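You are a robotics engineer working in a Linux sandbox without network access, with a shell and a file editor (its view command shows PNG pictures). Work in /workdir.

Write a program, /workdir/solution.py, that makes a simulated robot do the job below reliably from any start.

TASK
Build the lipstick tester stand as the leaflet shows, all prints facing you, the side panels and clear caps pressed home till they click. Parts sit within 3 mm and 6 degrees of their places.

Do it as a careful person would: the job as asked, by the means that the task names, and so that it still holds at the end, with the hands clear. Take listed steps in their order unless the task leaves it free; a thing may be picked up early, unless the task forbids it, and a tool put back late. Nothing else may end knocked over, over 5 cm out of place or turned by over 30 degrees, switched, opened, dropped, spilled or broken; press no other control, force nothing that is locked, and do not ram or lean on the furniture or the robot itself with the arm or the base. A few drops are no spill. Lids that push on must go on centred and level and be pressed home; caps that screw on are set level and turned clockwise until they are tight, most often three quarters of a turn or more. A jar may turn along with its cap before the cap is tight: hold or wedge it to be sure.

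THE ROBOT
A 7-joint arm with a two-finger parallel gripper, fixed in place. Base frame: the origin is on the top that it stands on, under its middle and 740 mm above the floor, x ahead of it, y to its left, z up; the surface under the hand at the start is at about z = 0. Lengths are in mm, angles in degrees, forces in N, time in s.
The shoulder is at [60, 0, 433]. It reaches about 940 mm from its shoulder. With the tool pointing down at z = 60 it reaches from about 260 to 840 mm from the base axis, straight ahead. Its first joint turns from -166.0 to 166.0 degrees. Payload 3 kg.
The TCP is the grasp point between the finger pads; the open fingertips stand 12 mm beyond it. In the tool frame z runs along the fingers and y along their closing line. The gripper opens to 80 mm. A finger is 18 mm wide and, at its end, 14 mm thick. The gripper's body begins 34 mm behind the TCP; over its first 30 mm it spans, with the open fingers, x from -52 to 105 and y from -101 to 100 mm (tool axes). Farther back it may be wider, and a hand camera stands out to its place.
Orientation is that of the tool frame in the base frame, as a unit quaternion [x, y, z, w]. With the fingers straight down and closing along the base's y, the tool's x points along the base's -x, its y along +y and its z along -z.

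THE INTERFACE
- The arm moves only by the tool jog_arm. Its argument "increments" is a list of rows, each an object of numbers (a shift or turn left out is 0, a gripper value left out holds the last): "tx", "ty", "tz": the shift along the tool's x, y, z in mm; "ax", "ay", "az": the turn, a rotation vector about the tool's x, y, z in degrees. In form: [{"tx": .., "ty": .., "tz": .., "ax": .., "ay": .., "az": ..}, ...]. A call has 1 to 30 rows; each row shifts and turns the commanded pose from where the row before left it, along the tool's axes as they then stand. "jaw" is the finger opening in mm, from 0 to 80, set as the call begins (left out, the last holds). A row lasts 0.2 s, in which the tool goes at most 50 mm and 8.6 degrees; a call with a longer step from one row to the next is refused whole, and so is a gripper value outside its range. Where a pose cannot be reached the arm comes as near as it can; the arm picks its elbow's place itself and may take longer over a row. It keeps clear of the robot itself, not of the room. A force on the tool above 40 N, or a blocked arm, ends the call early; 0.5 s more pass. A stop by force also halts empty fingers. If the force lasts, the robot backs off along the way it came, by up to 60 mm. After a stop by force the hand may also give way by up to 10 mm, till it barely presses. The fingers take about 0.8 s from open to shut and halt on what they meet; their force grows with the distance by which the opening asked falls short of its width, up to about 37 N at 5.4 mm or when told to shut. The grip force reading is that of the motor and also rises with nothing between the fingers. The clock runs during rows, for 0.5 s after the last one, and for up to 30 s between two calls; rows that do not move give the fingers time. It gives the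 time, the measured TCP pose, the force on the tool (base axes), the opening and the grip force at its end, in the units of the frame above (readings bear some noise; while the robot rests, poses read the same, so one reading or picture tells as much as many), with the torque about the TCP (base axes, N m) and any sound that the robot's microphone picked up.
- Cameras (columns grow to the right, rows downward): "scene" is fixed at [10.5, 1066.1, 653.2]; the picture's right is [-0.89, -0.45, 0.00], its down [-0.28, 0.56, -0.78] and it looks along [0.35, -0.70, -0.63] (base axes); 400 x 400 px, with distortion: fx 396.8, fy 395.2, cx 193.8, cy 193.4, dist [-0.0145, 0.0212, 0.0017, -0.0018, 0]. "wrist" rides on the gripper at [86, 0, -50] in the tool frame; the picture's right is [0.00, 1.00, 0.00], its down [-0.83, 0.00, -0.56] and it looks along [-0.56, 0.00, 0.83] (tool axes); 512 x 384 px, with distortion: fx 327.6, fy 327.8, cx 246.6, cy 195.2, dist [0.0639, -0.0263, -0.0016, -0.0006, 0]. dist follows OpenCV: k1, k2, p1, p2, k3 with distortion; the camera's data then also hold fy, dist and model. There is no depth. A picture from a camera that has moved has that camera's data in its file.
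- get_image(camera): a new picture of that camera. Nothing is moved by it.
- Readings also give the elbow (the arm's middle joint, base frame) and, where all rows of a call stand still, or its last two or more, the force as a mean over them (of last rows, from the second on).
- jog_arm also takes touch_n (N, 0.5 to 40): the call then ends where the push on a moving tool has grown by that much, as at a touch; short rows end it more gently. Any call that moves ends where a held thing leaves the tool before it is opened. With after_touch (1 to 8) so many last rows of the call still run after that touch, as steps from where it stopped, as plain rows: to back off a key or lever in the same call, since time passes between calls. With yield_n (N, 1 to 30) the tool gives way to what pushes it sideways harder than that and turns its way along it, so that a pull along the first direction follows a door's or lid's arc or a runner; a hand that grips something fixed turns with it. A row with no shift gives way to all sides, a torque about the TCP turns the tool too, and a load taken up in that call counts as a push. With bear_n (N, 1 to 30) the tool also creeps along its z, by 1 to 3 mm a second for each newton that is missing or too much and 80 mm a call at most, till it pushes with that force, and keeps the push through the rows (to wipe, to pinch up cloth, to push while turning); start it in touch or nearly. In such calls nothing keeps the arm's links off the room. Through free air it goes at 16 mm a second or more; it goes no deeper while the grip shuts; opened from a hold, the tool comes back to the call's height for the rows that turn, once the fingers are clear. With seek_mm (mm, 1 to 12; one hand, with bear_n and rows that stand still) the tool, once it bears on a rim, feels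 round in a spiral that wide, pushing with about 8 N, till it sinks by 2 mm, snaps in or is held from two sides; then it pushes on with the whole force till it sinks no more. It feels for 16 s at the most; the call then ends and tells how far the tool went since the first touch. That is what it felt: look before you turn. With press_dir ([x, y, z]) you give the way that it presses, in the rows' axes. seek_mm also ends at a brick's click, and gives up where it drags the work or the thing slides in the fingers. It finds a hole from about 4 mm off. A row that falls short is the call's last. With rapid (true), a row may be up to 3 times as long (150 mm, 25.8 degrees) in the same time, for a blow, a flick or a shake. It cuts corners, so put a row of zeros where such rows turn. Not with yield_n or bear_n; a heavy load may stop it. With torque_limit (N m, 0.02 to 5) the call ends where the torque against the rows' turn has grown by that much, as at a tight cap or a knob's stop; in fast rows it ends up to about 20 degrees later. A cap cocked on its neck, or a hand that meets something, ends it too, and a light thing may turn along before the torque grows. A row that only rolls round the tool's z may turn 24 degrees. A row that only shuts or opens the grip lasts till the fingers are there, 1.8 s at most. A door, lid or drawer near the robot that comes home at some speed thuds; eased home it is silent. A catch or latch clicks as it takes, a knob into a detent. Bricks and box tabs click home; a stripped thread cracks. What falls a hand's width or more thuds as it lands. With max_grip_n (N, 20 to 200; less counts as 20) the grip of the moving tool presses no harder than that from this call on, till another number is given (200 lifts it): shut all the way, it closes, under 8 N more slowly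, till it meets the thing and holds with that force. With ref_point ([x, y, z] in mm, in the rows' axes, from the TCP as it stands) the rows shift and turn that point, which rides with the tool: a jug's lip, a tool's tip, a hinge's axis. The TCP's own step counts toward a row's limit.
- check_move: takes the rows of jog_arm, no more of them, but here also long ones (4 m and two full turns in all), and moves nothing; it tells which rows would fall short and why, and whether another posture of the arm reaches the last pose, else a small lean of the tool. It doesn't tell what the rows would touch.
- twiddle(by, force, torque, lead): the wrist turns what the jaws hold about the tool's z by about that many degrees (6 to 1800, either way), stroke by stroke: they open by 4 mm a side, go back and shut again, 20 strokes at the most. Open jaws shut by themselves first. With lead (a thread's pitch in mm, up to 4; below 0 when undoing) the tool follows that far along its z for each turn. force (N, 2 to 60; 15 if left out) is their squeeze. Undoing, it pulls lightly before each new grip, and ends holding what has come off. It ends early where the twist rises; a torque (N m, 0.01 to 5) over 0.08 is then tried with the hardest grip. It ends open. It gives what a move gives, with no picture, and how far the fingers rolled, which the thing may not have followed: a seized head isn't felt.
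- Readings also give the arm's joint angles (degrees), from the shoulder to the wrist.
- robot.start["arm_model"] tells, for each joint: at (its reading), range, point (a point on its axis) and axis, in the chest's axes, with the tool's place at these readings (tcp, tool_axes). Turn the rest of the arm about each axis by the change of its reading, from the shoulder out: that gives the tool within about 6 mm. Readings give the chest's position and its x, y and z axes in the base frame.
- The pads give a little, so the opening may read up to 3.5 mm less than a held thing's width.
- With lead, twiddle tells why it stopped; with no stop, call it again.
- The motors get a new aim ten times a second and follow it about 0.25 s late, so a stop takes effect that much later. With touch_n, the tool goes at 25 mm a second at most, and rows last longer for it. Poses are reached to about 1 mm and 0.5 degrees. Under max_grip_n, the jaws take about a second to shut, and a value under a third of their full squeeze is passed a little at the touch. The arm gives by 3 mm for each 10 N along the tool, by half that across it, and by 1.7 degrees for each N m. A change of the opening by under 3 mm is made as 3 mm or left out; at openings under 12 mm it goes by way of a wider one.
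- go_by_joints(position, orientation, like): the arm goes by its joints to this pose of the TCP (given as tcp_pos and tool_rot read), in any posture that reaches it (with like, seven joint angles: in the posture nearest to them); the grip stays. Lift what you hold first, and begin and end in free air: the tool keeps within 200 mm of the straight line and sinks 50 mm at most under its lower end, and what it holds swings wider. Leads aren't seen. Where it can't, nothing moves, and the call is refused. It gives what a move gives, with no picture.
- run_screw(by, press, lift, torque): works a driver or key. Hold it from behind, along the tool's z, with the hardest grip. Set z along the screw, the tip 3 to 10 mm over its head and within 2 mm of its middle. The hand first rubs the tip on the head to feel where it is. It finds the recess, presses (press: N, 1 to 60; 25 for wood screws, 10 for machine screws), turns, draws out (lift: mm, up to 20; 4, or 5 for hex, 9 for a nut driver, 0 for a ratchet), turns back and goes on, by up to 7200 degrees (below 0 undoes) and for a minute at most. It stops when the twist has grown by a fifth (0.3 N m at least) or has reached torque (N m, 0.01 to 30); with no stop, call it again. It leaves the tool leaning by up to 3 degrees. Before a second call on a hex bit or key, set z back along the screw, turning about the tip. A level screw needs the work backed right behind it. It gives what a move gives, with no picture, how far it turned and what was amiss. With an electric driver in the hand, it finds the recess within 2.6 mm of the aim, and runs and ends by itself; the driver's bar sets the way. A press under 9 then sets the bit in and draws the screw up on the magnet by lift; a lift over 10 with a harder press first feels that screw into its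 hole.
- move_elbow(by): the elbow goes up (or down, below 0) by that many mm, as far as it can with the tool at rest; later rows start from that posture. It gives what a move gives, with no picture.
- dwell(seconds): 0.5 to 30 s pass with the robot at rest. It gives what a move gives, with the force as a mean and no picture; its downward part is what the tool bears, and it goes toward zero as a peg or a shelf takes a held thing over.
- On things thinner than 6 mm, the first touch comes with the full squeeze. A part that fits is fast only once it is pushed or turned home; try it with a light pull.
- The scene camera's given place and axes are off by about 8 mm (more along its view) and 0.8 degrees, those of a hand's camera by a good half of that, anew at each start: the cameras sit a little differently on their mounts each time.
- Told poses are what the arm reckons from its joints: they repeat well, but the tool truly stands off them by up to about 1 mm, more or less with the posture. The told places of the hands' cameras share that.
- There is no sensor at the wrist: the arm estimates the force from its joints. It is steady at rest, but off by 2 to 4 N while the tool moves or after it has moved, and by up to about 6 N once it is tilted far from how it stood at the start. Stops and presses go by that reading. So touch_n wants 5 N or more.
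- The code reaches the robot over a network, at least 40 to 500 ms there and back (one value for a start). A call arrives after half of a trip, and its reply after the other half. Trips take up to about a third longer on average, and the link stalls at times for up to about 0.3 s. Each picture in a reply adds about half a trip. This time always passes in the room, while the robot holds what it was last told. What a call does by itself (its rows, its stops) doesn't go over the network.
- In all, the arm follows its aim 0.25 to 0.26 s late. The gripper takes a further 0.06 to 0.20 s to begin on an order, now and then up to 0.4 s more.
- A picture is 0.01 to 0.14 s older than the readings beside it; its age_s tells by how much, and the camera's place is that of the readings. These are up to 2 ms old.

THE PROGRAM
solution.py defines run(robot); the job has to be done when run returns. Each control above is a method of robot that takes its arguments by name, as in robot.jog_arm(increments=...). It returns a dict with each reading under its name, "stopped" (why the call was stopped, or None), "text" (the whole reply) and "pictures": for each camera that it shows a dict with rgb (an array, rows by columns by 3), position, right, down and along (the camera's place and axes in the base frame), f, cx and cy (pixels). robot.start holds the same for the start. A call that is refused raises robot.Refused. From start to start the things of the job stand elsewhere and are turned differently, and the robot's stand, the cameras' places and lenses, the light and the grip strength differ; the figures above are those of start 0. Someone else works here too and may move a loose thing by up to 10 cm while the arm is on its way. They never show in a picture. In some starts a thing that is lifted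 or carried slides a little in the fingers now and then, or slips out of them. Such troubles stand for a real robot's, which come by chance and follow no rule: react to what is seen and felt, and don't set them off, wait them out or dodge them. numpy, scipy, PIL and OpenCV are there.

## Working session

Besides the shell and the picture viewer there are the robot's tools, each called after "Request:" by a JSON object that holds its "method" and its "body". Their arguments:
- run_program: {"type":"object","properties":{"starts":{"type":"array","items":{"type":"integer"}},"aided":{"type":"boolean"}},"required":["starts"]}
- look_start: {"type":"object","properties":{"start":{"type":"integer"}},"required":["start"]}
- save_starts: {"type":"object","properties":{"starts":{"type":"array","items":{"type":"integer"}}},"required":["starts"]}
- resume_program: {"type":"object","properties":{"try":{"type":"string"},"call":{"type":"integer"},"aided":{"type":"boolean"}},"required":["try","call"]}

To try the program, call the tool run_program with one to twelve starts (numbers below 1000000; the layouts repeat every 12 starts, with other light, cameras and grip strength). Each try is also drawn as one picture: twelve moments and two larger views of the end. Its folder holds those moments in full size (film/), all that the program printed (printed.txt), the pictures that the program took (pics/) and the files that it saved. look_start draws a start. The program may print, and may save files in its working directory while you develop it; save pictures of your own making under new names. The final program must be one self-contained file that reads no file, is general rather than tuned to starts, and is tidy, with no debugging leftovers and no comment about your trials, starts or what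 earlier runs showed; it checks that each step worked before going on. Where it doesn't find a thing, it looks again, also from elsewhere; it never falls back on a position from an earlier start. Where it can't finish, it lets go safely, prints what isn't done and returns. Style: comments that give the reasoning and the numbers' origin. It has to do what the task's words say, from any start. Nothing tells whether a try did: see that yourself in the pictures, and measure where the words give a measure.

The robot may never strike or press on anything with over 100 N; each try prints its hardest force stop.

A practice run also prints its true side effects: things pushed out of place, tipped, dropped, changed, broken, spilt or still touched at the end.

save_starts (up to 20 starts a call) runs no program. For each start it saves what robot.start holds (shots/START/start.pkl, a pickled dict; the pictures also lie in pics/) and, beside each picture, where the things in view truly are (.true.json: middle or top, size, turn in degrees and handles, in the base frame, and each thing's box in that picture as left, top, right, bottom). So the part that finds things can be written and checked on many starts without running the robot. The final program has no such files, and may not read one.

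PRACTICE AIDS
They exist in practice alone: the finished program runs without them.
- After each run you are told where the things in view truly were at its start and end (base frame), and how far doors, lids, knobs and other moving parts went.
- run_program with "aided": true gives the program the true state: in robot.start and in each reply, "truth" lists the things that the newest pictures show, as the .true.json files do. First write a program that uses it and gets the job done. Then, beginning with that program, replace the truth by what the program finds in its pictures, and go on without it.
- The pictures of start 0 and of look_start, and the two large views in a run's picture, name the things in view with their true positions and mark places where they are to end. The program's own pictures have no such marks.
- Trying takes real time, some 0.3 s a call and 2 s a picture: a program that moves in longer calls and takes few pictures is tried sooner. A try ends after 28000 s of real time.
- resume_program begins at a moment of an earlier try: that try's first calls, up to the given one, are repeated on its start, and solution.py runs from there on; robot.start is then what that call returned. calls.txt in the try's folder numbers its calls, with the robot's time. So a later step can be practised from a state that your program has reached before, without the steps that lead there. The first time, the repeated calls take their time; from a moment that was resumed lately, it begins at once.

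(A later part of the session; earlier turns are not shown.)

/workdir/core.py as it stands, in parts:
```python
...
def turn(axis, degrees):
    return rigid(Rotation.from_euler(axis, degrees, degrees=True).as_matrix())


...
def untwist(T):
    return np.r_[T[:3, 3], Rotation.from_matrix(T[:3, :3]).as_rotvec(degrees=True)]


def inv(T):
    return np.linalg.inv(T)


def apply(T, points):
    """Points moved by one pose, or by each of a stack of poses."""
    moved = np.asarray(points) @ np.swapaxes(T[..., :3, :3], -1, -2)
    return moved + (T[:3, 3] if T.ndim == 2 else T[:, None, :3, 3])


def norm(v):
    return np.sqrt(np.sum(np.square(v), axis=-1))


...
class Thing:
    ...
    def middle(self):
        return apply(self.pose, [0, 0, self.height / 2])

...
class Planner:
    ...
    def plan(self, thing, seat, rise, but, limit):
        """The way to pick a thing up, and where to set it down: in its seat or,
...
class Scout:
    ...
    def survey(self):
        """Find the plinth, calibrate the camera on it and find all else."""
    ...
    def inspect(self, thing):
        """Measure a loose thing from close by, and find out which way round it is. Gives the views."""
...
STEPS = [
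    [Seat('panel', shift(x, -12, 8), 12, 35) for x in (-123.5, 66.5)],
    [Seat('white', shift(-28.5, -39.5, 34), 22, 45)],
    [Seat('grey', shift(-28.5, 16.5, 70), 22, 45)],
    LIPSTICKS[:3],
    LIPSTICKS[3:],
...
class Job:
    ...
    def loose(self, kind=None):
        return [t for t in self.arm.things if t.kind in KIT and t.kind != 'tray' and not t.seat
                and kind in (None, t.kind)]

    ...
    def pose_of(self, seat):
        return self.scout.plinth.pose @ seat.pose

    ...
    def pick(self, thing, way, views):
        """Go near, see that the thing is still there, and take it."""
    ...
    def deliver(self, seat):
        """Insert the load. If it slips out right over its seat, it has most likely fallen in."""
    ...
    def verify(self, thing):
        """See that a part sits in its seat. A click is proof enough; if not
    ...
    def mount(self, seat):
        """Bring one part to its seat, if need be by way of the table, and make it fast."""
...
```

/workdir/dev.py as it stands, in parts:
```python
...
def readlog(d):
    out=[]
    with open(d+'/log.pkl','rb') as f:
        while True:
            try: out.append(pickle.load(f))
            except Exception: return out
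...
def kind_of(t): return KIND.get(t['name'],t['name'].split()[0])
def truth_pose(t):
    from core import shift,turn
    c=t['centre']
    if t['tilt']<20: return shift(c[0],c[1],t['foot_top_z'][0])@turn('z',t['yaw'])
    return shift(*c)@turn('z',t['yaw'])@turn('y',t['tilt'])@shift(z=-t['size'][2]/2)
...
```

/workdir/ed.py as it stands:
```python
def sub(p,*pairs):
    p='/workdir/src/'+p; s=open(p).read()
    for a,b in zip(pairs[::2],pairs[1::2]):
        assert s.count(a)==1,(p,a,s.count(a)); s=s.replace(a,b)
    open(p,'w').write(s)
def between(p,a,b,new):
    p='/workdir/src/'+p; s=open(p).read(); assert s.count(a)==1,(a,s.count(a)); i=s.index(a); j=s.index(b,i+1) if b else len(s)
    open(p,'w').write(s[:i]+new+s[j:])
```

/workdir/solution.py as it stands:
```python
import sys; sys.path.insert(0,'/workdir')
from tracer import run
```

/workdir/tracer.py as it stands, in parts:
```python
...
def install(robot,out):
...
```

```bash
cd /workdir; cat tracer.py dev.py; cat e5.py | head -60; cat droptest.py
```

```text
# development tracing of core's methods
import core,time,traceback,numpy as np,pickle,functools,sys
from core import *
import dev
D={'depth':0,'robot':None,'job':None,'t0':time.process_time()}
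def ps(T):
    if abs(T[2,2])>0.9: return '(%.1f %.1f %.1f y%.1f%s)'%(*T[:3,3],heading(T[:,0]),'' if T[2,2]>0.9995 else ' t%.1f'%angle(T[:3,2],Z))
    return '(%.1f %.1f %.1f top>%.0f t%.0f)'%(*T[:3,3],heading(T[:,2]),angle(T[:3,2],Z))
def fmt(a):
    if isinstance(a,Thing): return a.kind+ps(a.pose)
    if isinstance(a,Seat): return 'seat:%s(%.0f,%.0f)'%(a.kind,*a.pose[:2,3])
    if isinstance(a,Grasp): return 'grasp(%.0f %.0f %.0f lean%.0f c%.1f)'%(*a.pose[:3,3],angle(a.pose[:3,2],-Z),a.cost)
    if isinstance(a,Way): return 'way(c%.1f %s yaw%.0f tilt%.0f %s o%.0f)'%(a.cost,fmt(a.grasp),heading(-a.stance.pose[:,0]),angle(a.stance.pose[:3,2],-Z),'slack%d'%a.grasp.slack if a.grasp.slack else '',a.stance.opening)
    if isinstance(a,Stance): return 'stance(c%.1f o%s)'%(a.cost,a.opening)
    if isinstance(a,View): return 'V%d'%getattr(a,'n',-1)
    if isinstance(a,np.ndarray): return ps(a) if a.shape==(4,4) else (str(a.round(1).tolist()) if a.size<8 else 'arr')
    if isinstance(a,(list,tuple)): return '['+' '.join(fmt(x) for x in a[:6])+']'
    if isinstance(a,(float,np.floating)): return '%.2f'%a
    return str(a)[:40]
def say(*a):
    r=D['robot']; print('%4d %5.0f %4.0f'%(r.n,r.last['time'],time.process_time()-D['t0']),' '*D['depth']+' '.join(a),file=D['out'],flush=True)
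def wrap(cls,name,enter=False):
    f=getattr(cls,name)
    @functools.wraps(f)
    def g(*a,**k):
        args=' '.join(fmt(x) for x in (a[1:] if isinstance(cls,type) else a[:2]))
        if enter: say('>',name,args); D['depth']+=1
        try: r=f(*a,**k)
        except Exception as e:
            if enter: D['depth']-=1
            say('!',name,type(e).__name__,str(e))
            if isinstance(e,ValueError) and not getattr(e,'told',0): e.told=1; traceback.print_exc(file=D['out']); print('VALUEERROR',e)
            raise
        if enter: D['depth']-=1
        else: say(name,args,'->',fmt(r),*( ['now',fmt(a[1])] if name in('refine','calibrate') else ['now',fmt(a[0])] if name=='fit' else []))
        return r
    setattr(cls,name,g)
def install(robot,out):
    D['robot']=robot; D['out']=out
    if D.get('done'): return
    D['done']=1
    snap=Scout.snap
    def s(self):
        v=snap(self); v.n=D['robot'].n
        if D.get('states') is not None:
            pickle.dump((v.n,[(t.kind,t.pose) for t in self.arm.things if t is not self.arm.held],self.camera.slant,self.camera.wood,self.arm.width,(self.arm.held.kind,self.arm.pose@self.arm.hold) if self.arm.held else None,[(t.margin,t.sure,t.askew) for t in self.arm.things if t is not self.arm.held],self.table),D['states']); D['states'].flush()
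        return v
    Scout.snap=s
    for n in 'survey find_plinth overview inspect check_stand find_again'.split(): wrap(Scout,n,True)
    for n in 'search calibrate refine'.split(): wrap(Scout,n)
    for n in 'mount pick insert press verify move_aside clear_back make_room set_down give_up_load'.split(): wrap(Job,n,True)
    for n in 'feel_in stand_is_there is_barred'.split(): wrap(Job,n)
    wrap(Planner,'plan')
    for k,f in list(FACING.items()):
        def g(t,v,o,f=f):
            r=f(t,v,o); say('facing',fmt(t),fmt(v),fmt(float(r))); return r
        FACING[k]=g
    fit0=core.fit
    def fit1(t,views,*a,**k):
        r=fit0(t,views,*a,**k)
        if sys._getframe(1).f_code.co_name in('verify',):
            j=D['job']; ref=j.arm.pose@j.arm.hold if j.arm.held is t else None
            say(' fit',fmt(t),fmt(r),*(['d',fmt(untwist(inv(ref)@t.pose))] if ref is not None else []))
        return r
    core.fit=fit1
    init=Job.__init__
    def i(self,r): init(self,r); D['job']=self
    Job.__init__=i
def run(robot):
    r=dev.Log(robot); D['states']=open('states.pkl','wb'); install(r,open('trace.txt','w'))
    try: core.run(r)
    except Exception: traceback.print_exc(file=sys.stdout); traceback.print_exc(file=D['out'])
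    print('calls',r.n,'time',r.last['time'],'cpu',round(time.process_time()-D['t0']))
    j=D['job']
    if j.scout.plinth: print('plinth',ps(j.scout.plinth.pose))
# development helpers: logging proxy and truth
import pickle,time,json
class Log:
    def __init__(s,robot,verbose=True):
        s._r=robot; s.start=robot.start; s.Refused=robot.Refused; s.n=0; s.verbose=verbose; s.last=robot.start; s.f=open('log.pkl','wb'); s.t0=time.time(); s.tag=''; s.err=open('refused.txt','w',buffering=1)
        pickle.dump((0,'start',{},robot.start,''),s.f)
    def __getattr__(s,name):
        def call(**k):
            try: r=getattr(s._r,name)(**k)
            except s.Refused as e:
                print('REFUSED',name,s.last['tcp_pos'],s.last['joint angles'],{a:[round(x,1) for x in b] for a,b in k.items() if a in('position','like')},e,file=s.err); s.n+=1; pickle.dump((s.n,name,k,{'refused':str(e)},s.tag),s.f); raise
            s.n+=1; pickle.dump((s.n,name,k,r,s.tag),s.f); s.f.flush()
            if 'tcp_pos' in r: s.last=r
            if 'leant' in r['text']: print('LEANT',s.n,[a for a in r if 'leant' in a])
            if r.get('truth'): s.truth=r['truth']
            return r
        return call
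def readlog(d):
    out=[]
    with open(d+'/log.pkl','rb') as f:
        while True:
            try: out.append(pickle.load(f))
            except Exception: return out
KIND={'lipstick stand plinth':'plinth','white tier bar':'white','grey tier bar':'grey','header card':'card','applicator pot':'pot','stepped side panel':'panel','clear lipstick cap':'cap','lipstick rack':'tray'}
def kind_of(t): return KIND.get(t['name'],t['name'].split()[0])
def truth_pose(t):
    from core import shift,turn
    c=t['centre']
    if t['tilt']<20: return shift(c[0],c[1],t['foot_top_z'][0])@turn('z',t['yaw'])
    return shift(*c)@turn('z',t['yaw'])@turn('y',t['tilt'])@shift(z=-t['size'][2]/2)
def start_truth(n):
    T={}
    for c in('scene','wrist'):
        for t in json.load(open(f'/workdir/shots/{n%12}/pics/000_{c}.true.json'))['things']: T[(t['name'],tuple(t['centre']))]=t
    return list(T.values())
from ed import *
between('f_job.py','    def press_till_click','    def feel_in','''    def press_till_click(self, forces=(23, 30)):
        """Caps click at 12 to 18 N and panels under 25 N; the force reading may be 4 N off."""
        for force in forces:
            if not self.arm.clicked:
                self.bear(force, still=8)

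    def settle_card(self, goal):
        """Let go bolt upright, the card would topple, kick its foot across the slot and
        lean by 3 degrees. So rock it one way between loose fingers, which levers its foot
        to the other wall, and rest it against that wall. A new try takes the other wall."""
        arm = self.arm
        across = self.scout.plinth.pose[:3, 1] * (1 if arm.held.mishaps % 2 else -1)
        arm.jaws(6)
        arm.jog([shift(*step * across) @ raised(goal, (arm.pose - goal)[2, 3]) for step in (-7, 2.5)], step=1.5)

''')
sub('f_job.py',"""        if thing.kind == 'card':  # it tips over in its slot from 0.9 degrees on, so steady it
            arm.jaws(6.5, still=8)
        else:
            arm.jaws(opening)
""","""        arm.jaws(opening)
""","""                    if seat.kind == 'panel':
                        self.press_till_click()
                    self.fit_in(thing, seat, gap > 2.5)
                    thing.home |= arm.clicked
                    self.let_go(thing.pose, stance.opening, seat.rise)
                    return
""","""                    if seat.kind == 'panel':
                        self.press_till_click()
                    elif seat.kind == 'cap':  # from 20 N on it slides in the fingers
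                        self.press_till_click((16, 20))
                    elif seat.kind == 'card':
                        self.settle_card(stance.pose)
                    self.fit_in(thing, seat, gap > 2.5)
                    self.let_go(thing.pose, stance.opening, seat.rise)
                    thing.home |= arm.clicked
                    return
""")
# dev: drop each of the chosen kinds once on its way, to practise the recovery
import core,tracer,numpy as np
from core import *
def run(robot,kinds=('panel','panel','white','grey'),steps=3):
    g=np.random.default_rng(int(abs(robot.start['pictures']['wrist']['f'])*1000)); todo=list(kinds); del core.STEPS[steps:]
    insert=Job.insert; seen=set()
    def ins(s,seat):
        arm=s.arm; t=arm.held
        if t.kind in todo and id(seat) not in seen:
            todo.remove(t.kind); seen.add(id(seat)); where=g.choice(['lift','mid','mid','hover'])
            st=s.planner.stances(t,[s.pose_of(seat)],[Grasp(inv(arm.hold),arm.grip,0)],seat.rise,s.hosts(seat))[0][0]
            if where=='lift': arm.line(raised(arm.pose,g.uniform(20,60)))
            elif where=='hover': arm.travel(st.start,st.q)
            else:
                lift,stops=arm.route(st.start,st.q)
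                if lift: arm.line(raised(arm.pose,lift))
                path=np.vstack([np.linspace(a,b,10) for a,b in zip(stops,stops[1:])]); k=int(g.uniform(0.25,0.85)*len(path))
                for q in stops[1:k//10+1]: arm.swing(q)
                arm.swing(path[k])
            arm.held=None; arm.jog(arm.aim@shift(*g.normal(0,6,2)),jaw=arm.width+25.,still=5); print('DROP',t.kind,where,arm.pose[:3,3].round())
            raise Lost(t,[arm.pose[:3,3]])
        insert(s,seat)
    Job.insert=ins; Job.clear_back=lambda s:None
    tracer.run(robot)
```

```bash
cd /workdir; cat > cardtest.py <<'EOF'
# dev: seat the card again and again, and compare the estimate with the truth
import core,tracer,numpy as np,dev
from core import *
def run(robot):
    r=dev.Log(robot); tracer.install(r,open('trace.txt','w'))
    job=Job(r); job.scout.survey(); seat=STEPS[-1][0]; est=[]
    sits=Job.sits
    def s(thing,target):
        est.append(apply(inv(job.scout.plinth.pose),thing.middle())); return sits(thing,target)
    Job.sits=staticmethod(s)
    card=job.loose('card')[0]
    for k in range(10):
        try:
            if k:
                views=job.scout.inspect(card); card.seat=None
                card.mishaps=k+1
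                way,rest=job.planner.plan(card,job.pose_of(seat),seat.rise,[],9)
                job.pick(card,way,views); job.deliver(seat); job.verify(card)
            else: job.mount(seat)
        except Trouble as e: print('trouble',e)
        tr={dev.kind_of(t):t for t in r.truth}
        if 'plinth' in tr and 'card' in tr:
            P=dev.truth_pose(tr['plinth'])
            if P[:2,1]@P[:2,3]<0: P=P@turn('z',180)
            print(k,'wall',card.mishaps%2,'true',apply(inv(P),tr['card']['centre']).round(2),'tilt',tr['card']['tilt'],'est',est[-1].round(2),'plinth est',untwist(inv(P)@job.scout.plinth.pose).round(2)[[0,1,5]])
        else: print(k,list(tr))
EOF
printf "import sys; sys.path.insert(0,'/workdir')\nfrom cardtest import run\n" > solution.py; cat shots/0/pics/000_scene.true.json | head -c 900
```

```text
{"time_s": 0.0, "things": [{"name": "lipstick stand plinth", "centre": [381.0, 347.0, 10.0], "size": [287.0, 144.0, 20.0], "yaw": -90.0, "tilt": 0, "foot_top_z": [0.0, 20.0], "box": [144, 148, 243, 230]}, {"name": "white tier bar", "centre": [198.0, 327.0, 9.0], "size": [216.0, 34.0, 18.0], "yaw": -88.0, "tilt": 0, "foot_top_z": [0.0, 18.0], "box": [244, 174, 284, 234]}, {"name": "ruby tester lipstick", "centre": [164.0, 555.0, 38.0], "size": [21.0, 21.0, 75.0], "yaw": 131.0, "tilt": 0, "foot_top_z": [0.0, 75.0], "box": [239, 248, 251, 276]}, {"name": "coral tester lipstick", "centre": [135.0, 652.0, 38.0], "size": [21.0, 21.0, 75.0], "yaw": 151.0, "tilt": 0, "foot_top_z": [0.0, 75.0], "box": [233, 289, 246, 319]}, {"name": "peony tester lipstick", "centre": [482.0, 523.0, 38.0], "size": [21.0, 21.0, 75.0], "yaw": -24.0, "tilt": 0, "foot_top_z": [0.0, 75.0], "box": [121, 193, 132, 219]},
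```

Request:
{"method": "run_program", "body": {"starts": [39,45], "aided": true}}

```text
start 39: the program ran to its end; ended at 241 s after 165 calls; force stops 0; side effects: none; picture: runs/038_start39/film.png
truly, at the start (base frame, mm): lipstick stand plinth middle [349.0, -391.0, 10.0], turned -180.0 degrees; white tier bar middle [331.0, -165.0, 9.0], turned 175.0 degrees; ruby tester lipstick middle [713.0, -215.0, 38.0], turned 89.0 degrees; coral tester lipstick middle [485.0, -237.0, 38.0], turned 149.0 degrees; peony tester lipstick middle [546.0, -178.0, 38.0], turned 90.0 degrees; grey tier bar middle [308.0, -252.0, 9.0], turned 178.0 degrees; violet tester lipstick middle [622.0, -468.0, 38.0], turned -132.0 degrees; cocoa tester lipstick middle [686.0, -534.0, 38.0], turned 87.0 degrees; sand tester lipstick middle [490.0, -123.0, 38.0], turned 171.0 degrees; header card middle [78.0, -364.0, 104.0], turned 179.0 degrees; applicator pot middle [177.0, -100.0, 27.0], turned 20.0 degrees; stepped side panel middle [119.0, -258.0, 58.0], turned 179.0 degrees; stepped side panel middle [39.0, -257.0, 58.0], turned 179.0 degrees; clear lipstick cap middle [732.0, -314.0, 11.0], turned -35.0 degrees; clear lipstick cap middle [541.0, -460.0, 11.0], turned 16.0 degrees; clear lipstick cap middle [613.0, -119.0, 11.0], turned 46.0 degrees
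truly, at the end (base frame, mm): lipstick stand plinth middle [349.0, -391.0, 10.0], turned -180.0 degrees; white tier bar middle [331.0, -165.0, 9.0], turned 175.0 degrees; ruby tester lipstick middle [713.0, -215.0, 38.0], turned 89.0 degrees; coral tester lipstick middle [485.0, -237.0, 38.0], turned 149.0 degrees; peony tester lipstick middle [546.0, -178.0, 38.0], turned 90.0 degrees; grey tier bar middle [308.0, -252.0, 9.0], turned 178.0 degrees; violet tester lipstick middle [622.0, -468.0, 38.0], turned -132.0 degrees; cocoa tester lipstick middle [686.0, -534.0, 38.0], turned 87.0 degrees; sand tester lipstick middle [490.0, -123.0, 38.0], turned 171.0 degrees; header card middle [61.0, -365.0, 117.0], turned 180.0 degrees; applicator pot middle [177.0, -100.0, 27.0], turned 20.0 degrees; stepped side panel middle [119.0, -258.0, 58.0], turned 179.0 degrees; stepped side panel middle [39.0, -257.0, 58.0], turned 179.0 degrees; clear lipstick cap middle [732.0, -314.0, 11.0], turned -35.0 degrees; clear lipstick cap middle [541.0, -460.0, 11.0], turned 16.0 degrees; clear lipstick cap middle [613.0, -119.0, 11.0], turned 46.0 degrees
trouble the card is not where it should be
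0 wall 1 true [288. -26. 117.] tilt 10 est [271.34 -27.79 103.45] plinth est [-0.36  0.56  0.23]
trouble the card is not where it should be
1 wall 0 true [288. -26. 117.] tilt 10 est [271.34 -27.79 103.45] plinth est [-0.36  0.56  0.23]
trouble the card is not where it should be
2 wall 1 true [288. -26. 117.] tilt 10 est [271.34 -27.79 103.45] plinth est [-0.36  0.56  0.23]
trouble the card is not where it should be
3 wall 0 true [288. -26. 117.] tilt 10 est [271.34 -27.79 103.45] plinth est [-0.36  0.56  0.23]
trouble the card is not where it should be
4 wall 1 true [288. -26. 117.] tilt 10 est [271.34 -27.79 103.45] plinth est [-0.36  0.56  0.23]
trouble the card is not where it should be
5 wall 0 true [288. -26. 117.] tilt 10 est [271.34 -27.79 103.45] plinth est [-0.36  0.56  0.23]
trouble the card is not where it should be
6 wall 1 true [288. -26. 117.] tilt 10 est [271.34 -27.79 103.45] plinth est [-0.36  0.56  0.23]
trouble the card is not where it should be
7 wall 0 true [288. -26. 117.] tilt 10 est [271.34 -27.79 103.45] plinth est [-0.36  0.56  0.23]
trouble the card is not where it should be
8 wall 1 true [288. -26. 117.] tilt 10 est [271.34 -27.79 103.45] plinth est [-0.36  0.56  0.23]
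trouble the card is not where it should be
9 wall 0 true [288. -26. 117.] tilt 10 est [271.34 -27.79 103.45] plinth est [-0.36  0.56  0.23]

start 45: the program ran to its end; ended at 578 s after 382 calls; force stops 0; side effects: none; picture: runs/038_start45/film.png
truly, at the start (base frame, mm): lipstick stand plinth middle [447.0, -331.0, 10.0], turned 180.0 degrees; white tier bar middle [418.0, -118.0, 9.0], turned 178.0 degrees; ruby tester lipstick middle [693.0, -38.0, 38.0], turned 80.0 degrees; coral tester lipstick middle [622.0, -156.0, 38.0], turned -180.0 degrees; peony tester lipstick middle [467.0, -28.0, 38.0], turned -63.0 degrees; grey tier bar middle [396.0, -199.0, 9.0], turned 173.0 degrees; violet tester lipstick middle [551.0, -179.0, 38.0], turned -73.0 degrees; cocoa tester lipstick middle [603.0, -204.0, 38.0], turned -25.0 degrees; sand tester lipstick middle [689.0, -405.0, 38.0], turned -99.0 degrees; header card middle [138.0, -390.0, 104.0], turned 179.0 degrees; applicator pot middle [261.0, -25.0, 27.0], turned -179.0 degrees; stepped side panel middle [180.0, -284.0, 58.0], turned 179.0 degrees; stepped side panel middle [100.0, -282.0, 58.0], turned 179.0 degrees; clear lipstick cap middle [815.0, -264.0, 11.0], turned -125.0 degrees; clear lipstick cap middle [567.0, -444.0, 11.0], turned 7.0 degrees; clear lipstick cap middle [629.0, -391.0, 11.0], turned -32.0 degrees
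truly, at the end (base frame, mm): lipstick stand plinth middle [447.0, -331.0, 10.0], turned -180.0 degrees; white tier bar middle [418.0, -118.0, 9.0], turned 178.0 degrees; ruby tester lipstick middle [693.0, -38.0, 38.0], turned 80.0 degrees; coral tester lipstick middle [622.0, -156.0, 38.0], turned -180.0 degrees; peony tester lipstick middle [467.0, -28.0, 38.0], turned -63.0 degrees; grey tier bar middle [396.0, -199.0, 9.0], turned 173.0 degrees; violet tester lipstick middle [551.0, -179.0, 38.0], turned -73.0 degrees; cocoa tester lipstick middle [603.0, -204.0, 38.0], turned -25.0 degrees; sand tester lipstick middle [689.0, -405.0, 38.0], turned -99.0 degrees; header card middle [475.0, -389.0, 106.0], turned -180.0 degrees; applicator pot middle [261.0, -25.0, 27.0], turned -179.0 degrees; stepped side panel middle [180.0, -284.0, 58.0], turned 179.0 degrees; stepped side panel middle [100.0, -282.0, 58.0], turned 179.0 degrees; clear lipstick cap middle [815.0, -264.0, 11.0], turned -125.0 degrees; clear lipstick cap middle [567.0, -444.0, 11.0], turned 7.0 degrees; clear lipstick cap middle [629.0, -391.0, 11.0], turned -32.0 degrees
trouble the card does not sit well
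0 wall 1 true [-35.  60. 113.] tilt 5 est [-36.35  60.99 113.86] plinth est [ 0.08 -1.13  0.04]
1 wall 0 true [-28.  58. 106.] tilt 1 est [-28.58  57.84 105.97] plinth est [ 0.16 -0.7   0.  ]
2 wall 1 true [-28.  61. 106.] tilt 1 est [-28.26  61.13 106.  ] plinth est [ 0.08 -0.8   0.02]
3 wall 0 true [-28.  58. 106.] tilt 1 est [-28.1   58.35 105.98] plinth est [-0.02 -0.33 -0.05]
4 wall 1 true [-28.  60. 106.] tilt 0 est [-29.54  60.81 106.  ] plinth est [-0.4  -0.47  0.01]
5 wall 0 true [-28.  58. 106.] tilt 1 est [-28.45  58.35 105.98] plinth est [-0.21 -0.84  0.03]
6 wall 1 true [-28.  61. 106.] tilt 1 est [-29.64  61.69 105.99] plinth est [-0.48 -0.9   0.04]
7 wall 0 true [-28.  58. 106.] tilt 1 est [-28.94  57.46 105.96] plinth est [-0.19 -0.81  0.02]
8 wall 1 true [-28.  61. 106.] tilt 0 est [-27.87  60.57 106.  ] plinth est [-0.39 -0.6  -0.01]
9 wall 0 true [-28.  58. 106.] tilt 1 est [-28.71  58.46 105.99] plinth est [-0.36 -0.69 -0.  ]
```

```bash
cd /workdir; grep -n -A40 "> mount" runs/038_start39/trace.txt | cut -c1-220 | head -60; grep -n -A22 "> mount" runs/038_start45/trace.txt | cut -c1-220 | head -40; cat lg.py
```

```text
32:  48    62   23 > mount seat:card(-28,60)
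33-  48    62   23  > inspect card(78.1 -362.9 3.5 y179.7)
34-  52    82   24   refine card(78.1 -362.9 3.5 y179.7) [V52] -> 0.77 now card(77.9 -363.2 3.5 y179.4)
35-  54    84   25   refine card(77.9 -363.2 3.5 y179.4) [V52 V54] -> 0.75 now card(77.9 -363.3 3.5 y179.4)
36-  54    84   25   refine panel(119.0 -258.0 16.0 y179.3) [V4 V7 V10 V12 V15 V18] -> 0.42 now panel(118.9 -257.9 16.0 y179.3)
37-  54    84   25   refine panel(39.3 -257.2 16.0 y179.6) [V4 V7 V10 V12 V15 V18] -> 0.44 now panel(39.2 -257.2 16.0 y179.5)
38-  54    84   25  plan card(77.9 -363.3 3.5 y179.4) (378.1 -451.5 6.0 y-179.8) 34 [] 9 -> [way(c0.2 grasp(28 0 182 lean0 c0.0) yaw-1 tilt1  o15) (378.1 -451.5 6.0 y-179.8)]
39-  54    84   25  > pick card(77.9 -363.3 3.5 y179.4) way(c0.2 grasp(28 0 182 lean0 c0.0) yaw-1 tilt1  o15) [V52 V54]
40-  59    92   26   refine card(77.9 -363.3 3.5 y179.4) [V59] -> 0.72 now card(76.0 -362.5 3.5 y179.6)
41-  59    92   26   refine card(76.0 -362.5 3.5 y179.6) [V52 V54 V59] -> 0.74 now card(77.8 -363.1 3.5 y179.4)
42-  63    98   26  > insert seat:card(-28,60)
43-  64   100   27  ! insert Lost the card is not where it should be
44-  64   100   27 ! mount Lost the card is not where it should be
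45-  64   100   27 > inspect card(77.8 -363.1 3.5 y179.4)
46-  68   106   29  refine card(77.8 -363.1 3.5 y179.4) [V68] -> 0.41 now card(64.6 -366.4 3.4 y-176.0 t2.5)
47-  70   108   29  refine card(64.6 -366.4 3.4 y-176.0 t2.5) [V68 V70] -> 0.42 now card(54.8 -366.0 3.4 y-175.8 t2.9)
48-  70   108   29  refine panel(118.9 -257.9 16.0 y179.3) [V4 V7 V10 V12 V15 V18] -> 0.43 now panel(118.9 -257.9 16.0 y179.3)
49-  70   108   30  refine panel(39.2 -257.2 16.0 y179.5) [V4 V7 V10 V12 V15 V18] -> 0.44 now panel(39.2 -257.2 16.0 y179.5)
50-  70   108   30 plan card(54.8 -366.0 3.4 y-175.8 t2.9) (378.1 -451.5 6.0 y-179.8) 34 [] 9 -> [way(c0.0 grasp(28 0 182 lean0 c0.0) yaw4 tilt3  o15) (378.1 -451.5 6.0 y-179.8)]
51-  70   108   30 > pick card(54.8 -366.0 3.4 y-175.8 t2.9) way(c0.0 grasp(28 0 182 lean0 c0.0) yaw4 tilt3  o15) [V68 V70]
52-  76   118   31  refine card(54.8 -366.0 3.4 y-175.8 t2.9) [V76] -> 0.14 now card(54.2 -366.6 3.4 y-175.4 t3.2)
53-  76   118   31 ! pick Lost the card is not where it should be
54-  76   118   31 > inspect card(54.8 -366.0 3.4 y-175.8 t2.9)
55-  80   124   33  refine card(54.8 -366.0 3.4 y-175.8 t2.9) [V80] -> 0.43 now card(54.1 -364.5 3.5 y-177.1 t2.8)
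56-  83   127   33  refine card(54.1 -364.5 3.5 y-177.1 t2.8) [V80 V83] -> 0.28 now card(54.7 -364.7 3.5 y-177.3 t2.7)
57-  83   127   33  refine panel(118.9 -257.9 16.0 y179.3) [V4 V7 V10 V12 V15 V18] -> 0.42 now panel(118.8 -257.9 16.0 y179.4)
58-  83   127   34  refine panel(39.2 -257.2 16.0 y179.5) [V4 V7 V10 V12 V15 V18] -> 0.41 now panel(39.1 -257.3 16.0 y179.5)
59-  83   127   34 plan card(54.7 -364.7 3.5 y-177.3 t2.7) (378.1 -451.5 6.0 y-179.8) 34 [] 9 -> [way(c0.0 grasp(28 0 182 lean0 c0.0) yaw3 tilt3  o15) (378.1 -451.5 6.0 y-179.8)]
60-  83   127   34 > pick card(54.7 -364.7 3.5 y-177.3 t2.7) way(c0.0 grasp(28 0 182 lean0 c0.0) yaw3 tilt3  o15) [V80 V83]
61-  88   134   35  refine card(54.7 -364.7 3.5 y-177.3 t2.7) [V88] -> 0.15 now card(54.7 -365.1 3.5 y-176.7 t2.8)
62-  88   134   35 ! pick Lost the card is not where it should be
63-  88   134   35 > inspect card(54.7 -364.7 3.5 y-177.3 t2.7)
64-  92   140   36  refine card(54.7 -364.7 3.5 y-177.3 t2.7) [V92] -> 0.41 now card(53.6 -365.2 3.5 y-176.2 t2.8)
65-  94   142   36  refine card(53.6 -365.2 3.5 y-176.2 t2.8) [V92 V94] -> 0.39 now card(53.2 -365.8 3.5 y-176.0 t2.8)
66-  94   142   37  refine panel(118.8 -257.9 16.0 y179.4) [V4 V7 V10 V12 V15 V18] -> 0.41 now panel(118.9 -257.8 16.0 y179.3)
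67-  94   142   37  refine panel(39.1 -257.3 16.0 y179.5) [V4 V7 V10 V12 V15 V18] -> 0.41 now panel(39.2 -257.2 16.0 y179.5)
68-  94   142   37 plan card(53.2 -365.8 3.5 y-176.0 t2.8) (378.1 -451.5 6.0 y-179.8) 34 [] 9 -> [way(c0.0 grasp(28 0 182 lean0 c0.0) yaw4 tilt3  o15) (378.1 -451.5 6.0 y-179.8)]
69-  94   142   37 > pick card(53.2 -365.8 3.5 y-176.0 t2.8) way(c0.0 grasp(28 0 182 lean0 c0.0) yaw4 tilt3  o15) [V92 V94]
70-  99   150   38  refine card(53.2 -365.8 3.5 y-176.0 t2.8) [V99] -> 0.15 now card(52.7 -366.1 3.4 y-176.0 t3.0)
71-  99   150   38 ! pick Lost the card is not where it should be
72-  99   150   38 > inspect card(53.2 -365.8 3.5 y-176.0 t2.8)
34:  57    74   24 > mount seat:card(-28,60)
35-  57    74   24  > inspect card(139.9 -387.9 3.4 y179.1)
36-  61    95   26   refine card(139.9 -387.9 3.4 y179.1) [V61] -> 0.77 now card(139.1 -388.7 3.3 y179.1)
37-  63    96   26   refine card(139.1 -388.7 3.3 y179.1) [V61 V63] -> 0.72 now card(138.9 -388.8 3.3 y179.1)
38-  63    96   26   refine panel(181.4 -282.1 16.0 y178.7) [V10 V13 V16 V20 V24 V27] -> 0.38 now panel(181.3 -282.3 16.0 y178.3)
39-  63    96   26   refine panel(101.5 -280.8 16.0 y178.9) [V10 V13 V16 V20 V24 V27] -> 0.45 now panel(101.3 -281.2 16.0 y179.0)
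40-  63    96   26  plan card(138.9 -388.8 3.3 y179.1) (476.1 -390.0 6.0 y-179.9) 34 [] 9 -> [way(c0.0 grasp(28 0 182 lean0 c0.0) yaw-1 tilt1  o15) (476.1 -390.0 6.0 y-179.9)]
41-  63    96   26  > pick card(138.9 -388.8 3.3 y179.1) way(c0.0 grasp(28 0 182 lean0 c0.0) yaw-1 tilt1  o15) [V61 V63]
42-  69   106   28   refine card(138.9 -388.8 3.3 y179.1) [V69] -> 0.65 now card(138.7 -387.8 3.4 y178.9)
43-  69   106   28   refine card(138.7 -387.8 3.4 y178.9) [V61 V63 V69] -> 0.70 now card(139.1 -388.4 3.3 y178.8)
44-  73   112   28  > insert seat:card(-28,60)
45-  77   118   29   stand_is_there V77 -> True
46-  80   129   29   feel_in (448.1 -390.0 188.0 y-179.9 t180.0) 14 -> [3.40 True]
47-  84   136   29  > verify card(476.1 -390.0 6.0 y-179.9)
48-  84   136   29   > check_stand card(476.1 -390.0 6.0 y-179.9) []
49-  89   142   30    refine plinth(447.6 -330.0 -0.0 y-179.9) [V89] -> 0.75 now plinth(448.0 -330.5 -0.0 y180.0)
50-  89   142   30    fit card(493.0 -391.0 14.0 y180.0 t4.9) 0.73
51-  89   142   30   > check_stand card(476.3 -390.2 6.0 y-180.0) [V89]
52-  93   147   30    refine plinth(447.8 -330.2 -0.0 y-180.0) [V93] -> 0.72 now plinth(446.6 -330.0 -0.0 y-180.0)
53-  93   147   30    fit card(492.1 -390.5 14.1 y-179.9 t5.0) 0.64
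54-  93   147   30   > check_stand card(475.7 -390.1 6.0 y-180.0) [V89 V93]
55-  95   149   31    refine plinth(447.2 -330.1 -0.0 y-180.0) [V95] -> 0.70 now plinth(446.6 -329.6 -0.0 y-179.9)
56-  95   149   31    fit card(492.1 -390.3 14.2 y-179.9 t5.0) 0.60
import sys; from dev import *; import numpy as np
L=readlog(sys.argv[1])
for n,name,k,r,tag in L[int(sys.argv[2]):int(sys.argv[3])]:
    if name=='get_image': print(n,'img',tag); continue
    k=dict(k); inc=k.pop('increments',[]); s=np.sum([[row.get(a,0) for a in('tx','ty','tz','ax','ay','az')] for row in inc],0).round(1) if inc else ''
    k.pop('orientation',0)
    print(n,name,len(inc),s,{a:np.round(b,1).tolist() for a,b in k.items()},'->',r['tcp_pos'],r['ft_force'],r['width'],r['time'],r['stopped'],r['joint angles'] if len(sys.argv)>4 else '',{a:r[a] for a in r if a not in('stopped','text','time','tcp_pos','tool_rot','ft_force','torque','width','finger_force','joint angles','elbow','chest position','chest axes','pictures','truth',"joints allow a turn about the tool's z of",'mean force')})
```

```bash
cd /workdir; python3 lg.py runs/038_start39 58 66; python3 lg.py runs/038_start45 68 85; python3 lg.py runs/037_start39 692 708; python3 - <<'EOF'
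from dev import *
for d,a,b in (('runs/038_start39',58,66),('runs/038_start45',68,85)):
  for n,name,k,r,tag in readlog(d)[a:b]:
    c=[t for t in r.get('truth',[]) if 'card' in t['name']]
    print(n,name,r.get('torque'),r.get('finger_force'),[(t['centre'],t['tilt'],t['yaw']) for t in c])
EOF
```

```text
58 jog_arm 1 [ 0.2 -0.2 -0.1 -0.1  0.1  0.2] {} -> [49.9, -366.3, 240.4] [0.8, 0.7, 0.0] 15.3 91.9 None  {}
59 img 
60 jog_arm 1 [ 0.1 -0.1 10.  -0.1 -0.  -0.1] {} -> [49.4, -366.8, 230.7] [0.1, 0.2, 1.4] 15.3 93.2 None  {}
61 jog_arm 9 [ 0.  0. 45.  0.  0.  0.] {'touch_n': 9} -> [49.3, -366.4, 185.6] [2.6, -1.7, 0.7] 15.3 95.6 None  {}
62 jog_arm 2 [0. 0. 0. 0. 0. 0.] {'jaw': 0.0, 'max_grip_n': 200} -> [49.3, -366.4, 185.5] [2.0, -2.4, 1.0] 2.8 96.9 None  {}
63 jog_arm 2 [  0.    0.3 -20.    0.    0.    0. ] {} -> [49.4, -366.2, 205.6] [0.1, -0.8, -2.1] 2.8 97.9 None  {}
64 jog_arm 2 [  0.5   0.5 -45.2  -0.3   0.1   0. ] {} -> [49.3, -366.1, 250.7] [1.2, -0.1, -2.7] 0.0 100.3 stopped in row 2: the held thing left the tool; the commanded pose is now the measured one  {'stopped in row 2': 'the held thing left the tool; the commanded pose is now the measured one'}
65 go_by_joints 0  {'position': [70.0, -351.1, 295.2], 'like': [-86.1, -16.7, -1.3, 157.8, -4.5, 47.1, -49.6]} -> [70.0, -351.6, 294.9] [0.2, -0.5, -2.8] 0.0 103.7 None  {}
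68 jog_arm 1 [0.3 0.2 0.2 0.  0.  0.1] {} -> [111.3, -390.8, 240.6] [0.0, 0.5, 1.4] 14.8 106.2 None  {}
69 img 
70 jog_arm 1 [-0.2  0.2 10.  -0.1  0.   0.2] {} -> [111.0, -390.0, 230.5] [-0.8, 0.4, 1.2] 14.8 107.4 None  {}
71 jog_arm 9 [ 0.  0. 45.  0.  0.  0.] {'touch_n': 9} -> [110.6, -389.5, 184.9] [-0.2, -2.7, 1.7] 14.8 109.9 None  {}
72 jog_arm 2 [0. 0. 0. 0. 0. 0.] {'jaw': 0.0, 'max_grip_n': 200} -> [110.7, -389.6, 184.9] [-0.2, -2.8, 2.2] 2.9 111.1 None  {}
73 jog_arm 2 [  0.    0.2 -20.    0.    0.    0. ] {} -> [111.0, -389.2, 205.3] [-2.7, -2.8, -0.2] 2.9 112.2 None  {}
74 jog_arm 2 [  0.2   1.1 -45.    0.2   0.1   0.2] {} -> [110.9, -388.3, 250.0] [-0.9, -1.6, 1.7] 2.9 114.2 None  {}
75 go_by_joints 0  {'position': [448.1, -390.0, 222.0], 'like': [-45.1, 19.2, 0.0, 127.4, -0.0, 33.4, -45.2]} -> [446.9, -391.1, 221.7] [-0.8, -1.2, -0.5] 2.9 116.7 None  {}
76 jog_arm 1 [-1.2  1.1 -0.3  0.  -0.1  0.1] {} -> [448.9, -388.8, 222.1] [-0.8, -1.9, -0.1] 2.9 118.3 None  {}
77 img 
78 jog_arm 17 [ 0.  0. 40.  0.  0.  0.] {'touch_n': 5} -> [449.2, -389.0, 201.4] [1.1, -0.8, 1.4] 2.9 121.5 stopped in row 11: the force on the tool changed by as much as was asked; the commanded pose now lies on the row's line, as far along as the tool got  {'stopped in row 11': "the force on the tool changed by as much as was asked; the commanded pose now lies on the row's line, as far along as the tool got"}
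79 jog_arm 9 [0. 0. 0. 0. 0. 0.] {'bear_n': 12, 'press_dir': [-0.0, -0.0, 1.0]} -> [449.5, -389.7, 201.2] [-1.0, 0.0, 11.1] 2.9 124.0 None  {}
80 jog_arm 3 [-0.  0.  0.  0.  0.  0.] {'bear_n': 12, 'press_dir': [-0.0, -0.0, 1.0], 'seek_mm': 3} -> [447.8, -390.3, 191.4] [-1.7, 0.7, 1.0] 2.9 129.1 stopped in row 3: it sank and bears again, or is held from two sides; the commanded pose is now the measured one  {'the tool went since the first touch': [-1.5, -0.5, -9.7], 'stopped in row 3': 'it sank and bears again, or is held from two sides; the commanded pose is now the measured one'}
81 jog_arm 2 [0. 0. 0. 0. 0. 0.] {'jaw': 6.0} -> [447.9, -390.2, 191.4] [-1.2, -0.1, 0.3] 5.5 130.6 None  {}
82 jog_arm 12 [-0.3 -2.2 -0.1 -0.9  4.4 -0.2] {} -> [448.3, -392.5, 190.8] [-1.0, -2.2, 3.0] 5.5 133.7 None  {}
83 jog_arm 2 [ 0.  0. -0.  0.  0.  0.] {'jaw': 14.9} -> [448.2, -392.6, 190.8] [-0.8, -2.0, 3.0] 14.5 134.9 None  {}
84 jog_arm 3 [ -0.1  -0.1 -33.4  -0.1  -0.1   0.2] {} -> [448.3, -392.5, 225.0] [0.4, -1.7, 0.6] 14.5 136.2 None  {}
692 img 
693 jog_arm 1 [-0.1  0.1 10.  -0.   0.   0.1] {} -> [49.8, -365.8, 230.3] [0.0, -0.9, 1.5] 14.7 1160.9 None  {}
694 jog_arm 9 [ 0.  0. 45.  0.  0.  0.] {'touch_n': 9} -> [49.8, -366.1, 185.3] [1.8, -1.4, 1.3] 14.7 1163.3 None  {}
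695 jog_arm 2 [0. 0. 0. 0. 0. 0.] {'jaw': 0.0, 'max_grip_n': 200} -> [49.5, -365.3, 185.2] [1.3, -1.1, 0.3] 2.8 1164.6 None  {}
696 jog_arm 2 [  0.    0.3 -20.    0.    0.    0. ] {} -> [49.3, -365.3, 206.2] [0.3, 0.0, -2.7] 2.8 1165.6 None  {}
697 jog_arm 4 [ 1.000e+00  2.200e+00 -1.105e+02 -2.000e-01  1.000e-01  2.000e-01] {} -> [49.2, -365.8, 316.6] [-0.4, 0.0, -2.4] 2.8 1169.6 None  {}
698 go_by_joints 0  {'position': [350.1, -451.6, 222.0], 'like': [-57.3, 17.5, 0.0, 130.1, 0.0, 32.3, -57.3]} -> [349.2, -451.6, 221.4] [-0.7, 0.2, -1.0] 2.8 1172.3 None  {}
699 jog_arm 1 [-0.9 -0.  -0.6  0.  -0.2 -0.3] {} -> [351.2, -451.7, 222.9] [-1.2, -0.8, -2.6] 2.8 1173.9 None  {}
700 img 
701 jog_arm 16 [ 0.  0. 40.  0.  0.  0.] {'touch_n': 5} -> [351.0, -451.2, 200.9] [0.5, 0.8, -1.0] 2.8 1177.0 stopped in row 11: the force on the tool changed by as much as was asked; the commanded pose now lies on the row's line, as far along as the tool got  {'stopped in row 11': "the force on the tool changed by as much as was asked; the commanded pose now lies on the row's line, as far along as the tool got"}
702 jog_arm 9 [0. 0. 0. 0. 0. 0.] {'bear_n': 12, 'press_dir': [0.0, -0.0, 1.0]} -> [350.0, -452.7, 191.8] [-2.9, 1.1, 9.6] 2.8 1179.4 None  {}
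703 jog_arm 3 [0. 0. 0. 0. 0. 0.] {'bear_n': 12, 'press_dir': [0.0, -0.0, 1.0], 'seek_mm': 3} -> [349.7, -455.3, 191.9] [4.4, 1.4, 9.5] 2.8 1196.3 None  {'the tool went since the first touch': [-0.1, -2.6, 0.2]}
704 jog_arm 2 [0. 0. 0. 0. 0. 0.] {'jaw': 6.0} -> [349.6, -455.1, 192.1] [-0.1, -0.7, 0.3] 5.5 1198.3 None  {}
705 jog_arm 15 [-0.6  1.2 -0.2  0.2  1.   1.1] {} -> [348.5, -453.9, 187.9] [-0.4, -0.4, -1.7] 5.5 1201.9 None  {}
706 jog_arm 2 [0. 0. 0. 0. 0. 0.] {'jaw': 14.8} -> [348.5, -453.9, 187.8] [-0.4, -0.3, -1.7] 14.5 1203.1 None  {}
707 jog_arm 3 [  0.3  -0.2 -33.9   0.    0.    0. ] {} -> [348.7, -454.3, 221.5] [-2.2, 0.0, -1.5] 14.5 1204.4 None  {}
58 jog_arm [-0.03, 0.07, -0.04] 0.1 [([78.0, -364.0, 104.0], 1, 179.0)]
59 get_image None None [([78.0, -364.0, 104.0], 1, 179.0)]
60 jog_arm [-0.01, 0.04, 0.05] 0.1 [([78.0, -364.0, 104.0], 1, 179.0)]
61 jog_arm [0.32, 0.34, 0.2] 0.0 [([78.0, -364.0, 104.0], 1, 179.0)]
62 jog_arm [0.39, 0.3, 0.14] 26.1 [([78.0, -365.0, 104.0], 1, 179.0)]
63 jog_arm [0.01, -0.01, -0.14] 25.9 [([78.0, -365.0, 124.0], 1, 179.0)]
64 jog_arm [-0.03, -0.03, -0.06] 18.5 [([61.0, -365.0, 117.0], 10, 180.0)]
65 go_by_joints [0.13, -0.13, 0.02] 18.7 [([61.0, -365.0, 117.0], 10, 180.0)]
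68 jog_arm [0.11, 0.21, 0.06] 0.0 [([138.0, -390.0, 104.0], 1, 179.0)]
69 get_image None None [([138.0, -390.0, 104.0], 1, 179.0)]
70 jog_arm [-0.06, -0.03, 0.04] 0.1 [([138.0, -390.0, 104.0], 1, 179.0)]
71 jog_arm [0.28, 0.12, 0.13] 0.0 [([138.0, -390.0, 104.0], 1, 179.0)]
72 jog_arm [0.28, 0.06, 0.21] 25.1 [([138.0, -389.0, 104.0], 0, 179.0)]
73 jog_arm [0.27, -0.23, -0.03] 25.2 [([138.0, -389.0, 124.0], 0, 179.0)]
74 jog_arm [0.35, -0.08, -0.14] 25.4 [([138.0, -388.0, 169.0], 1, 179.0)]
75 go_by_joints [0.13, 0.13, -0.1] 25.3 [([474.0, -391.0, 141.0], 0, -180.0)]
76 jog_arm [0.12, -0.07, -0.1] 25.6 [([476.0, -388.0, 141.0], 0, -180.0)]
77 get_image None None [([476.0, -388.0, 141.0], 0, -180.0)]
78 jog_arm [0.26, 0.18, -0.06] 24.7 [([476.0, -388.0, 120.0], 0, -180.0)]
79 jog_arm [0.21, 0.3, 0.03] 25.2 [([477.0, -389.0, 120.0], 0, -180.0)]
80 jog_arm [0.15, 0.08, 0.14] 24.5 [([482.0, -391.0, 113.0], 5, -180.0)]
81 jog_arm [0.02, 0.07, 0.12] 0.0 [([482.0, -390.0, 113.0], 5, -180.0)]
82 jog_arm [0.11, 0.04, -0.04] 0.0 [([482.0, -391.0, 113.0], 5, -180.0)]
83 jog_arm [0.09, 0.07, -0.03] 0.0 [([482.0, -391.0, 113.0], 5, -180.0)]
84 jog_arm [0.17, 0.11, -0.14] 0.0 [([482.0, -391.0, 113.0], 5, -180.0)]
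```

View /workdir/runs/038_start39/film.png

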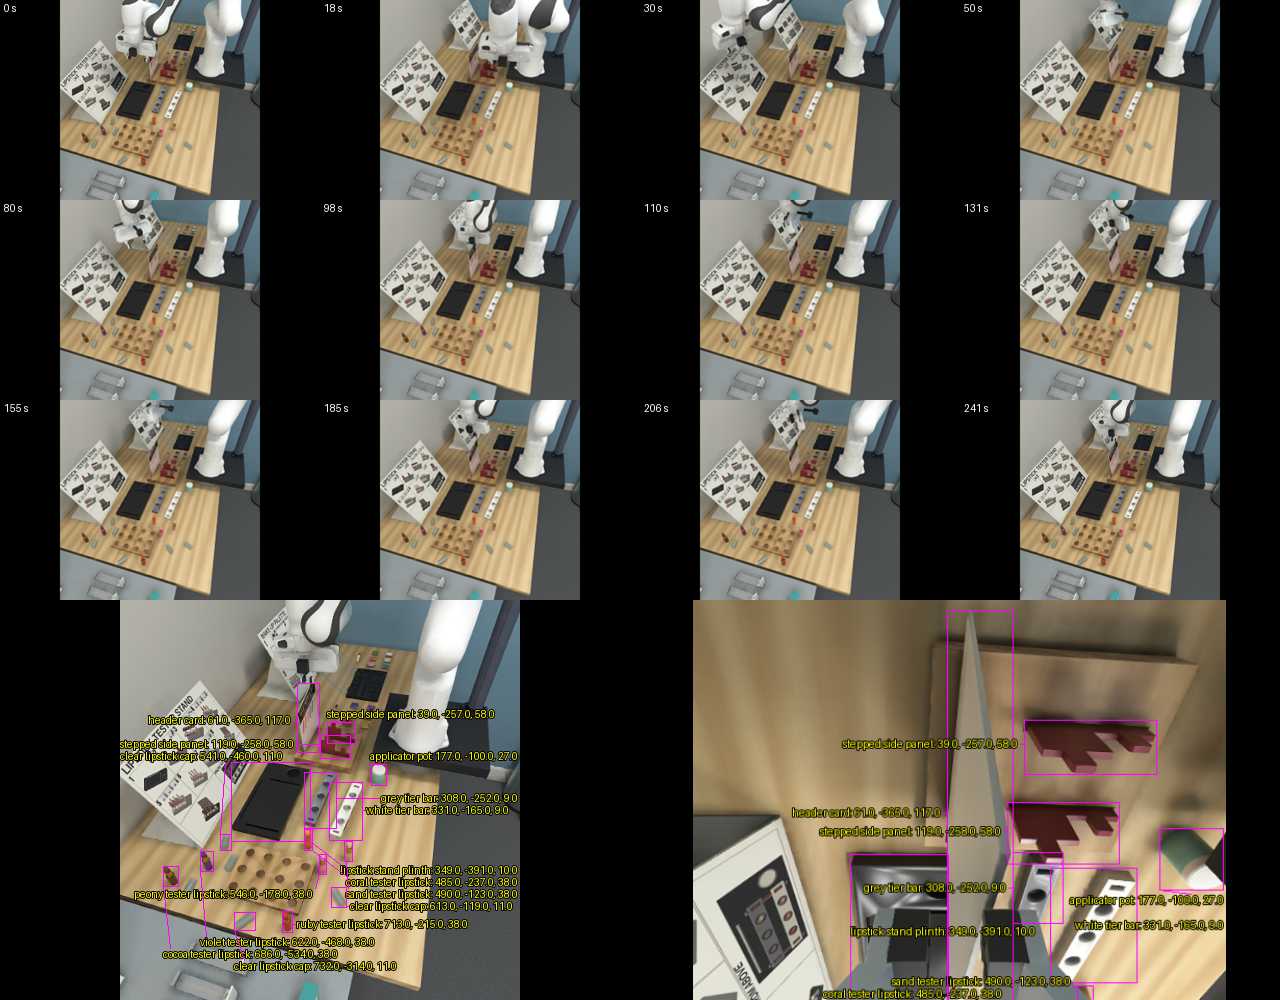

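```bash
cd /workdir; cat > t44.py <<'EOF'
import sys,glob,numpy as np
from dev import *
from scipy.spatial.transform import Rotation as R
rows=[]
for d in sorted(glob.glob(sys.argv[1])):
    L=readlog(d)
    for i in range(len(L)-4):
        n,name,k,r,_=L[i]
        if name!='go_by_joints' or 'refused' in r or r['stopped']: continue
        n2,name2,k2,r2,_=L[i+1]
        if name2!='jog_arm' or len(k2['increments'])!=1 or 'jaw' in k2: continue
        g=np.array(k['position']); p=np.array(r['tcp_pos']); p2=np.array(r2['tcp_pos'])
        G=R.from_quat(k['orientation']); rv=lambda r:(R.from_quat(r['tool_rot'])*G.inv()).as_rotvec(degrees=True)
        inc=k2['increments'][0]; c=R.from_quat(r['tool_rot']).apply([inc['tx'],inc['ty'],inc['tz']])
        if np.linalg.norm(p+c-g)>0.5: continue
        # follow later straight jogs
        tot=p+c; p3=None
        for j in range(i+2,min(i+5,len(L))):
            n3,name3,k3,r3,_=L[j]
            if name3=='get_image': continue
            if name3!='jog_arm' or 'bear_n' in k3 or r3.get('stopped'): break
            tot=tot+G.apply(np.sum([[a['tx'],a['ty'],a['tz']] for a in k3['increments']],0)); p3=np.array(r3['tcp_pos'])-tot
        rows.append((*(g-p),*(p2-g),*(p3 if p3 is not None else [np.nan]*3),*(-rv(r)),*rv(r2)))
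A=np.array(rows); print(len(A))
for name,a,b in (('after corr',0,3),('later',0,6),('rot',9,12)):
    for ax in range(3):
        x,y=A[:,a+ax],A[:,b+ax]; m=np.isfinite(y)
        print(name,ax,'n',m.sum(),'sd corr %.2f sd resid %.2f slope %.2f sd after regress %.2f'%(x[m].std(),y[m].std(),np.polyfit(x[m],y[m],1)[0],(y[m]-np.polyval(np.polyfit(x[m],y[m],1),x[m])).std()), 'mean %.2f %.2f'%(x[m].mean(),y[m].mean()))
print(L[i][3].get('text','')[:100])
for n,name,k,r,_ in L:
    if name=='go_by_joints' and 'text' in r: print(r['text']); break
EOF
python3 t44.py 'runs/03[67]_*'
```

```text
711
after corr 0 n 711 sd corr 0.34 sd resid 0.42 slope 0.73 sd after regress 0.34 mean -0.04 0.01
after corr 1 n 711 sd corr 0.36 sd resid 0.43 slope 0.75 sd after regress 0.34 mean -0.05 -0.01
after corr 2 n 711 sd corr 0.33 sd resid 0.42 slope 0.72 sd after regress 0.34 mean -0.01 0.00
later 0 n 406 sd corr 0.34 sd resid 3.82 slope 1.33 sd after regress 3.80 mean -0.07 -0.31
later 1 n 406 sd corr 0.36 sd resid 3.65 slope 1.06 sd after regress 3.63 mean -0.03 0.46
later 2 n 406 sd corr 0.33 sd resid 4.08 slope 0.75 sd after regress 4.07 mean -0.03 0.47
rot 0 n 711 sd corr 0.15 sd resid 0.19 slope 0.68 sd after regress 0.15 mean 0.01 0.01
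rot 1 n 711 sd corr 0.15 sd resid 0.18 slope 0.67 sd after regress 0.15 mean 0.01 0.01
rot 2 n 711 sd corr 0.15 sd resid 0.18 slope 0.63 sd after regress 0.15 mean 0.00 0.00
time: 1107.3
tcp_pos: [543.7, -11.2, 225.4]
tool_rot: [-0.375, 0.911, -0.067, -0.159]
ft_force: [-1.
time: 3.1
tcp_pos: [456.1, -0.2, 370.9]
tool_rot: [-0.13, 0.973, -0.128, -0.144]
ft_force: [-1.1, -1.2, 1.5]
torque: [0.21, -0.18, -0.25]
width: 80.0
finger_force: 0.0
joint angles: [5.9, -12.3, 0.6, 140.0, -15.8, 69.7, -1.0]
elbow: [72.9, 1.9, 758.9]
chest position: [-0.0, -0.1, 433.0]
chest axes: [[1.0, 0.0, 0.0], [0.0, 1.0, 0.0], [0.0, 0.0, 1.0]]
```

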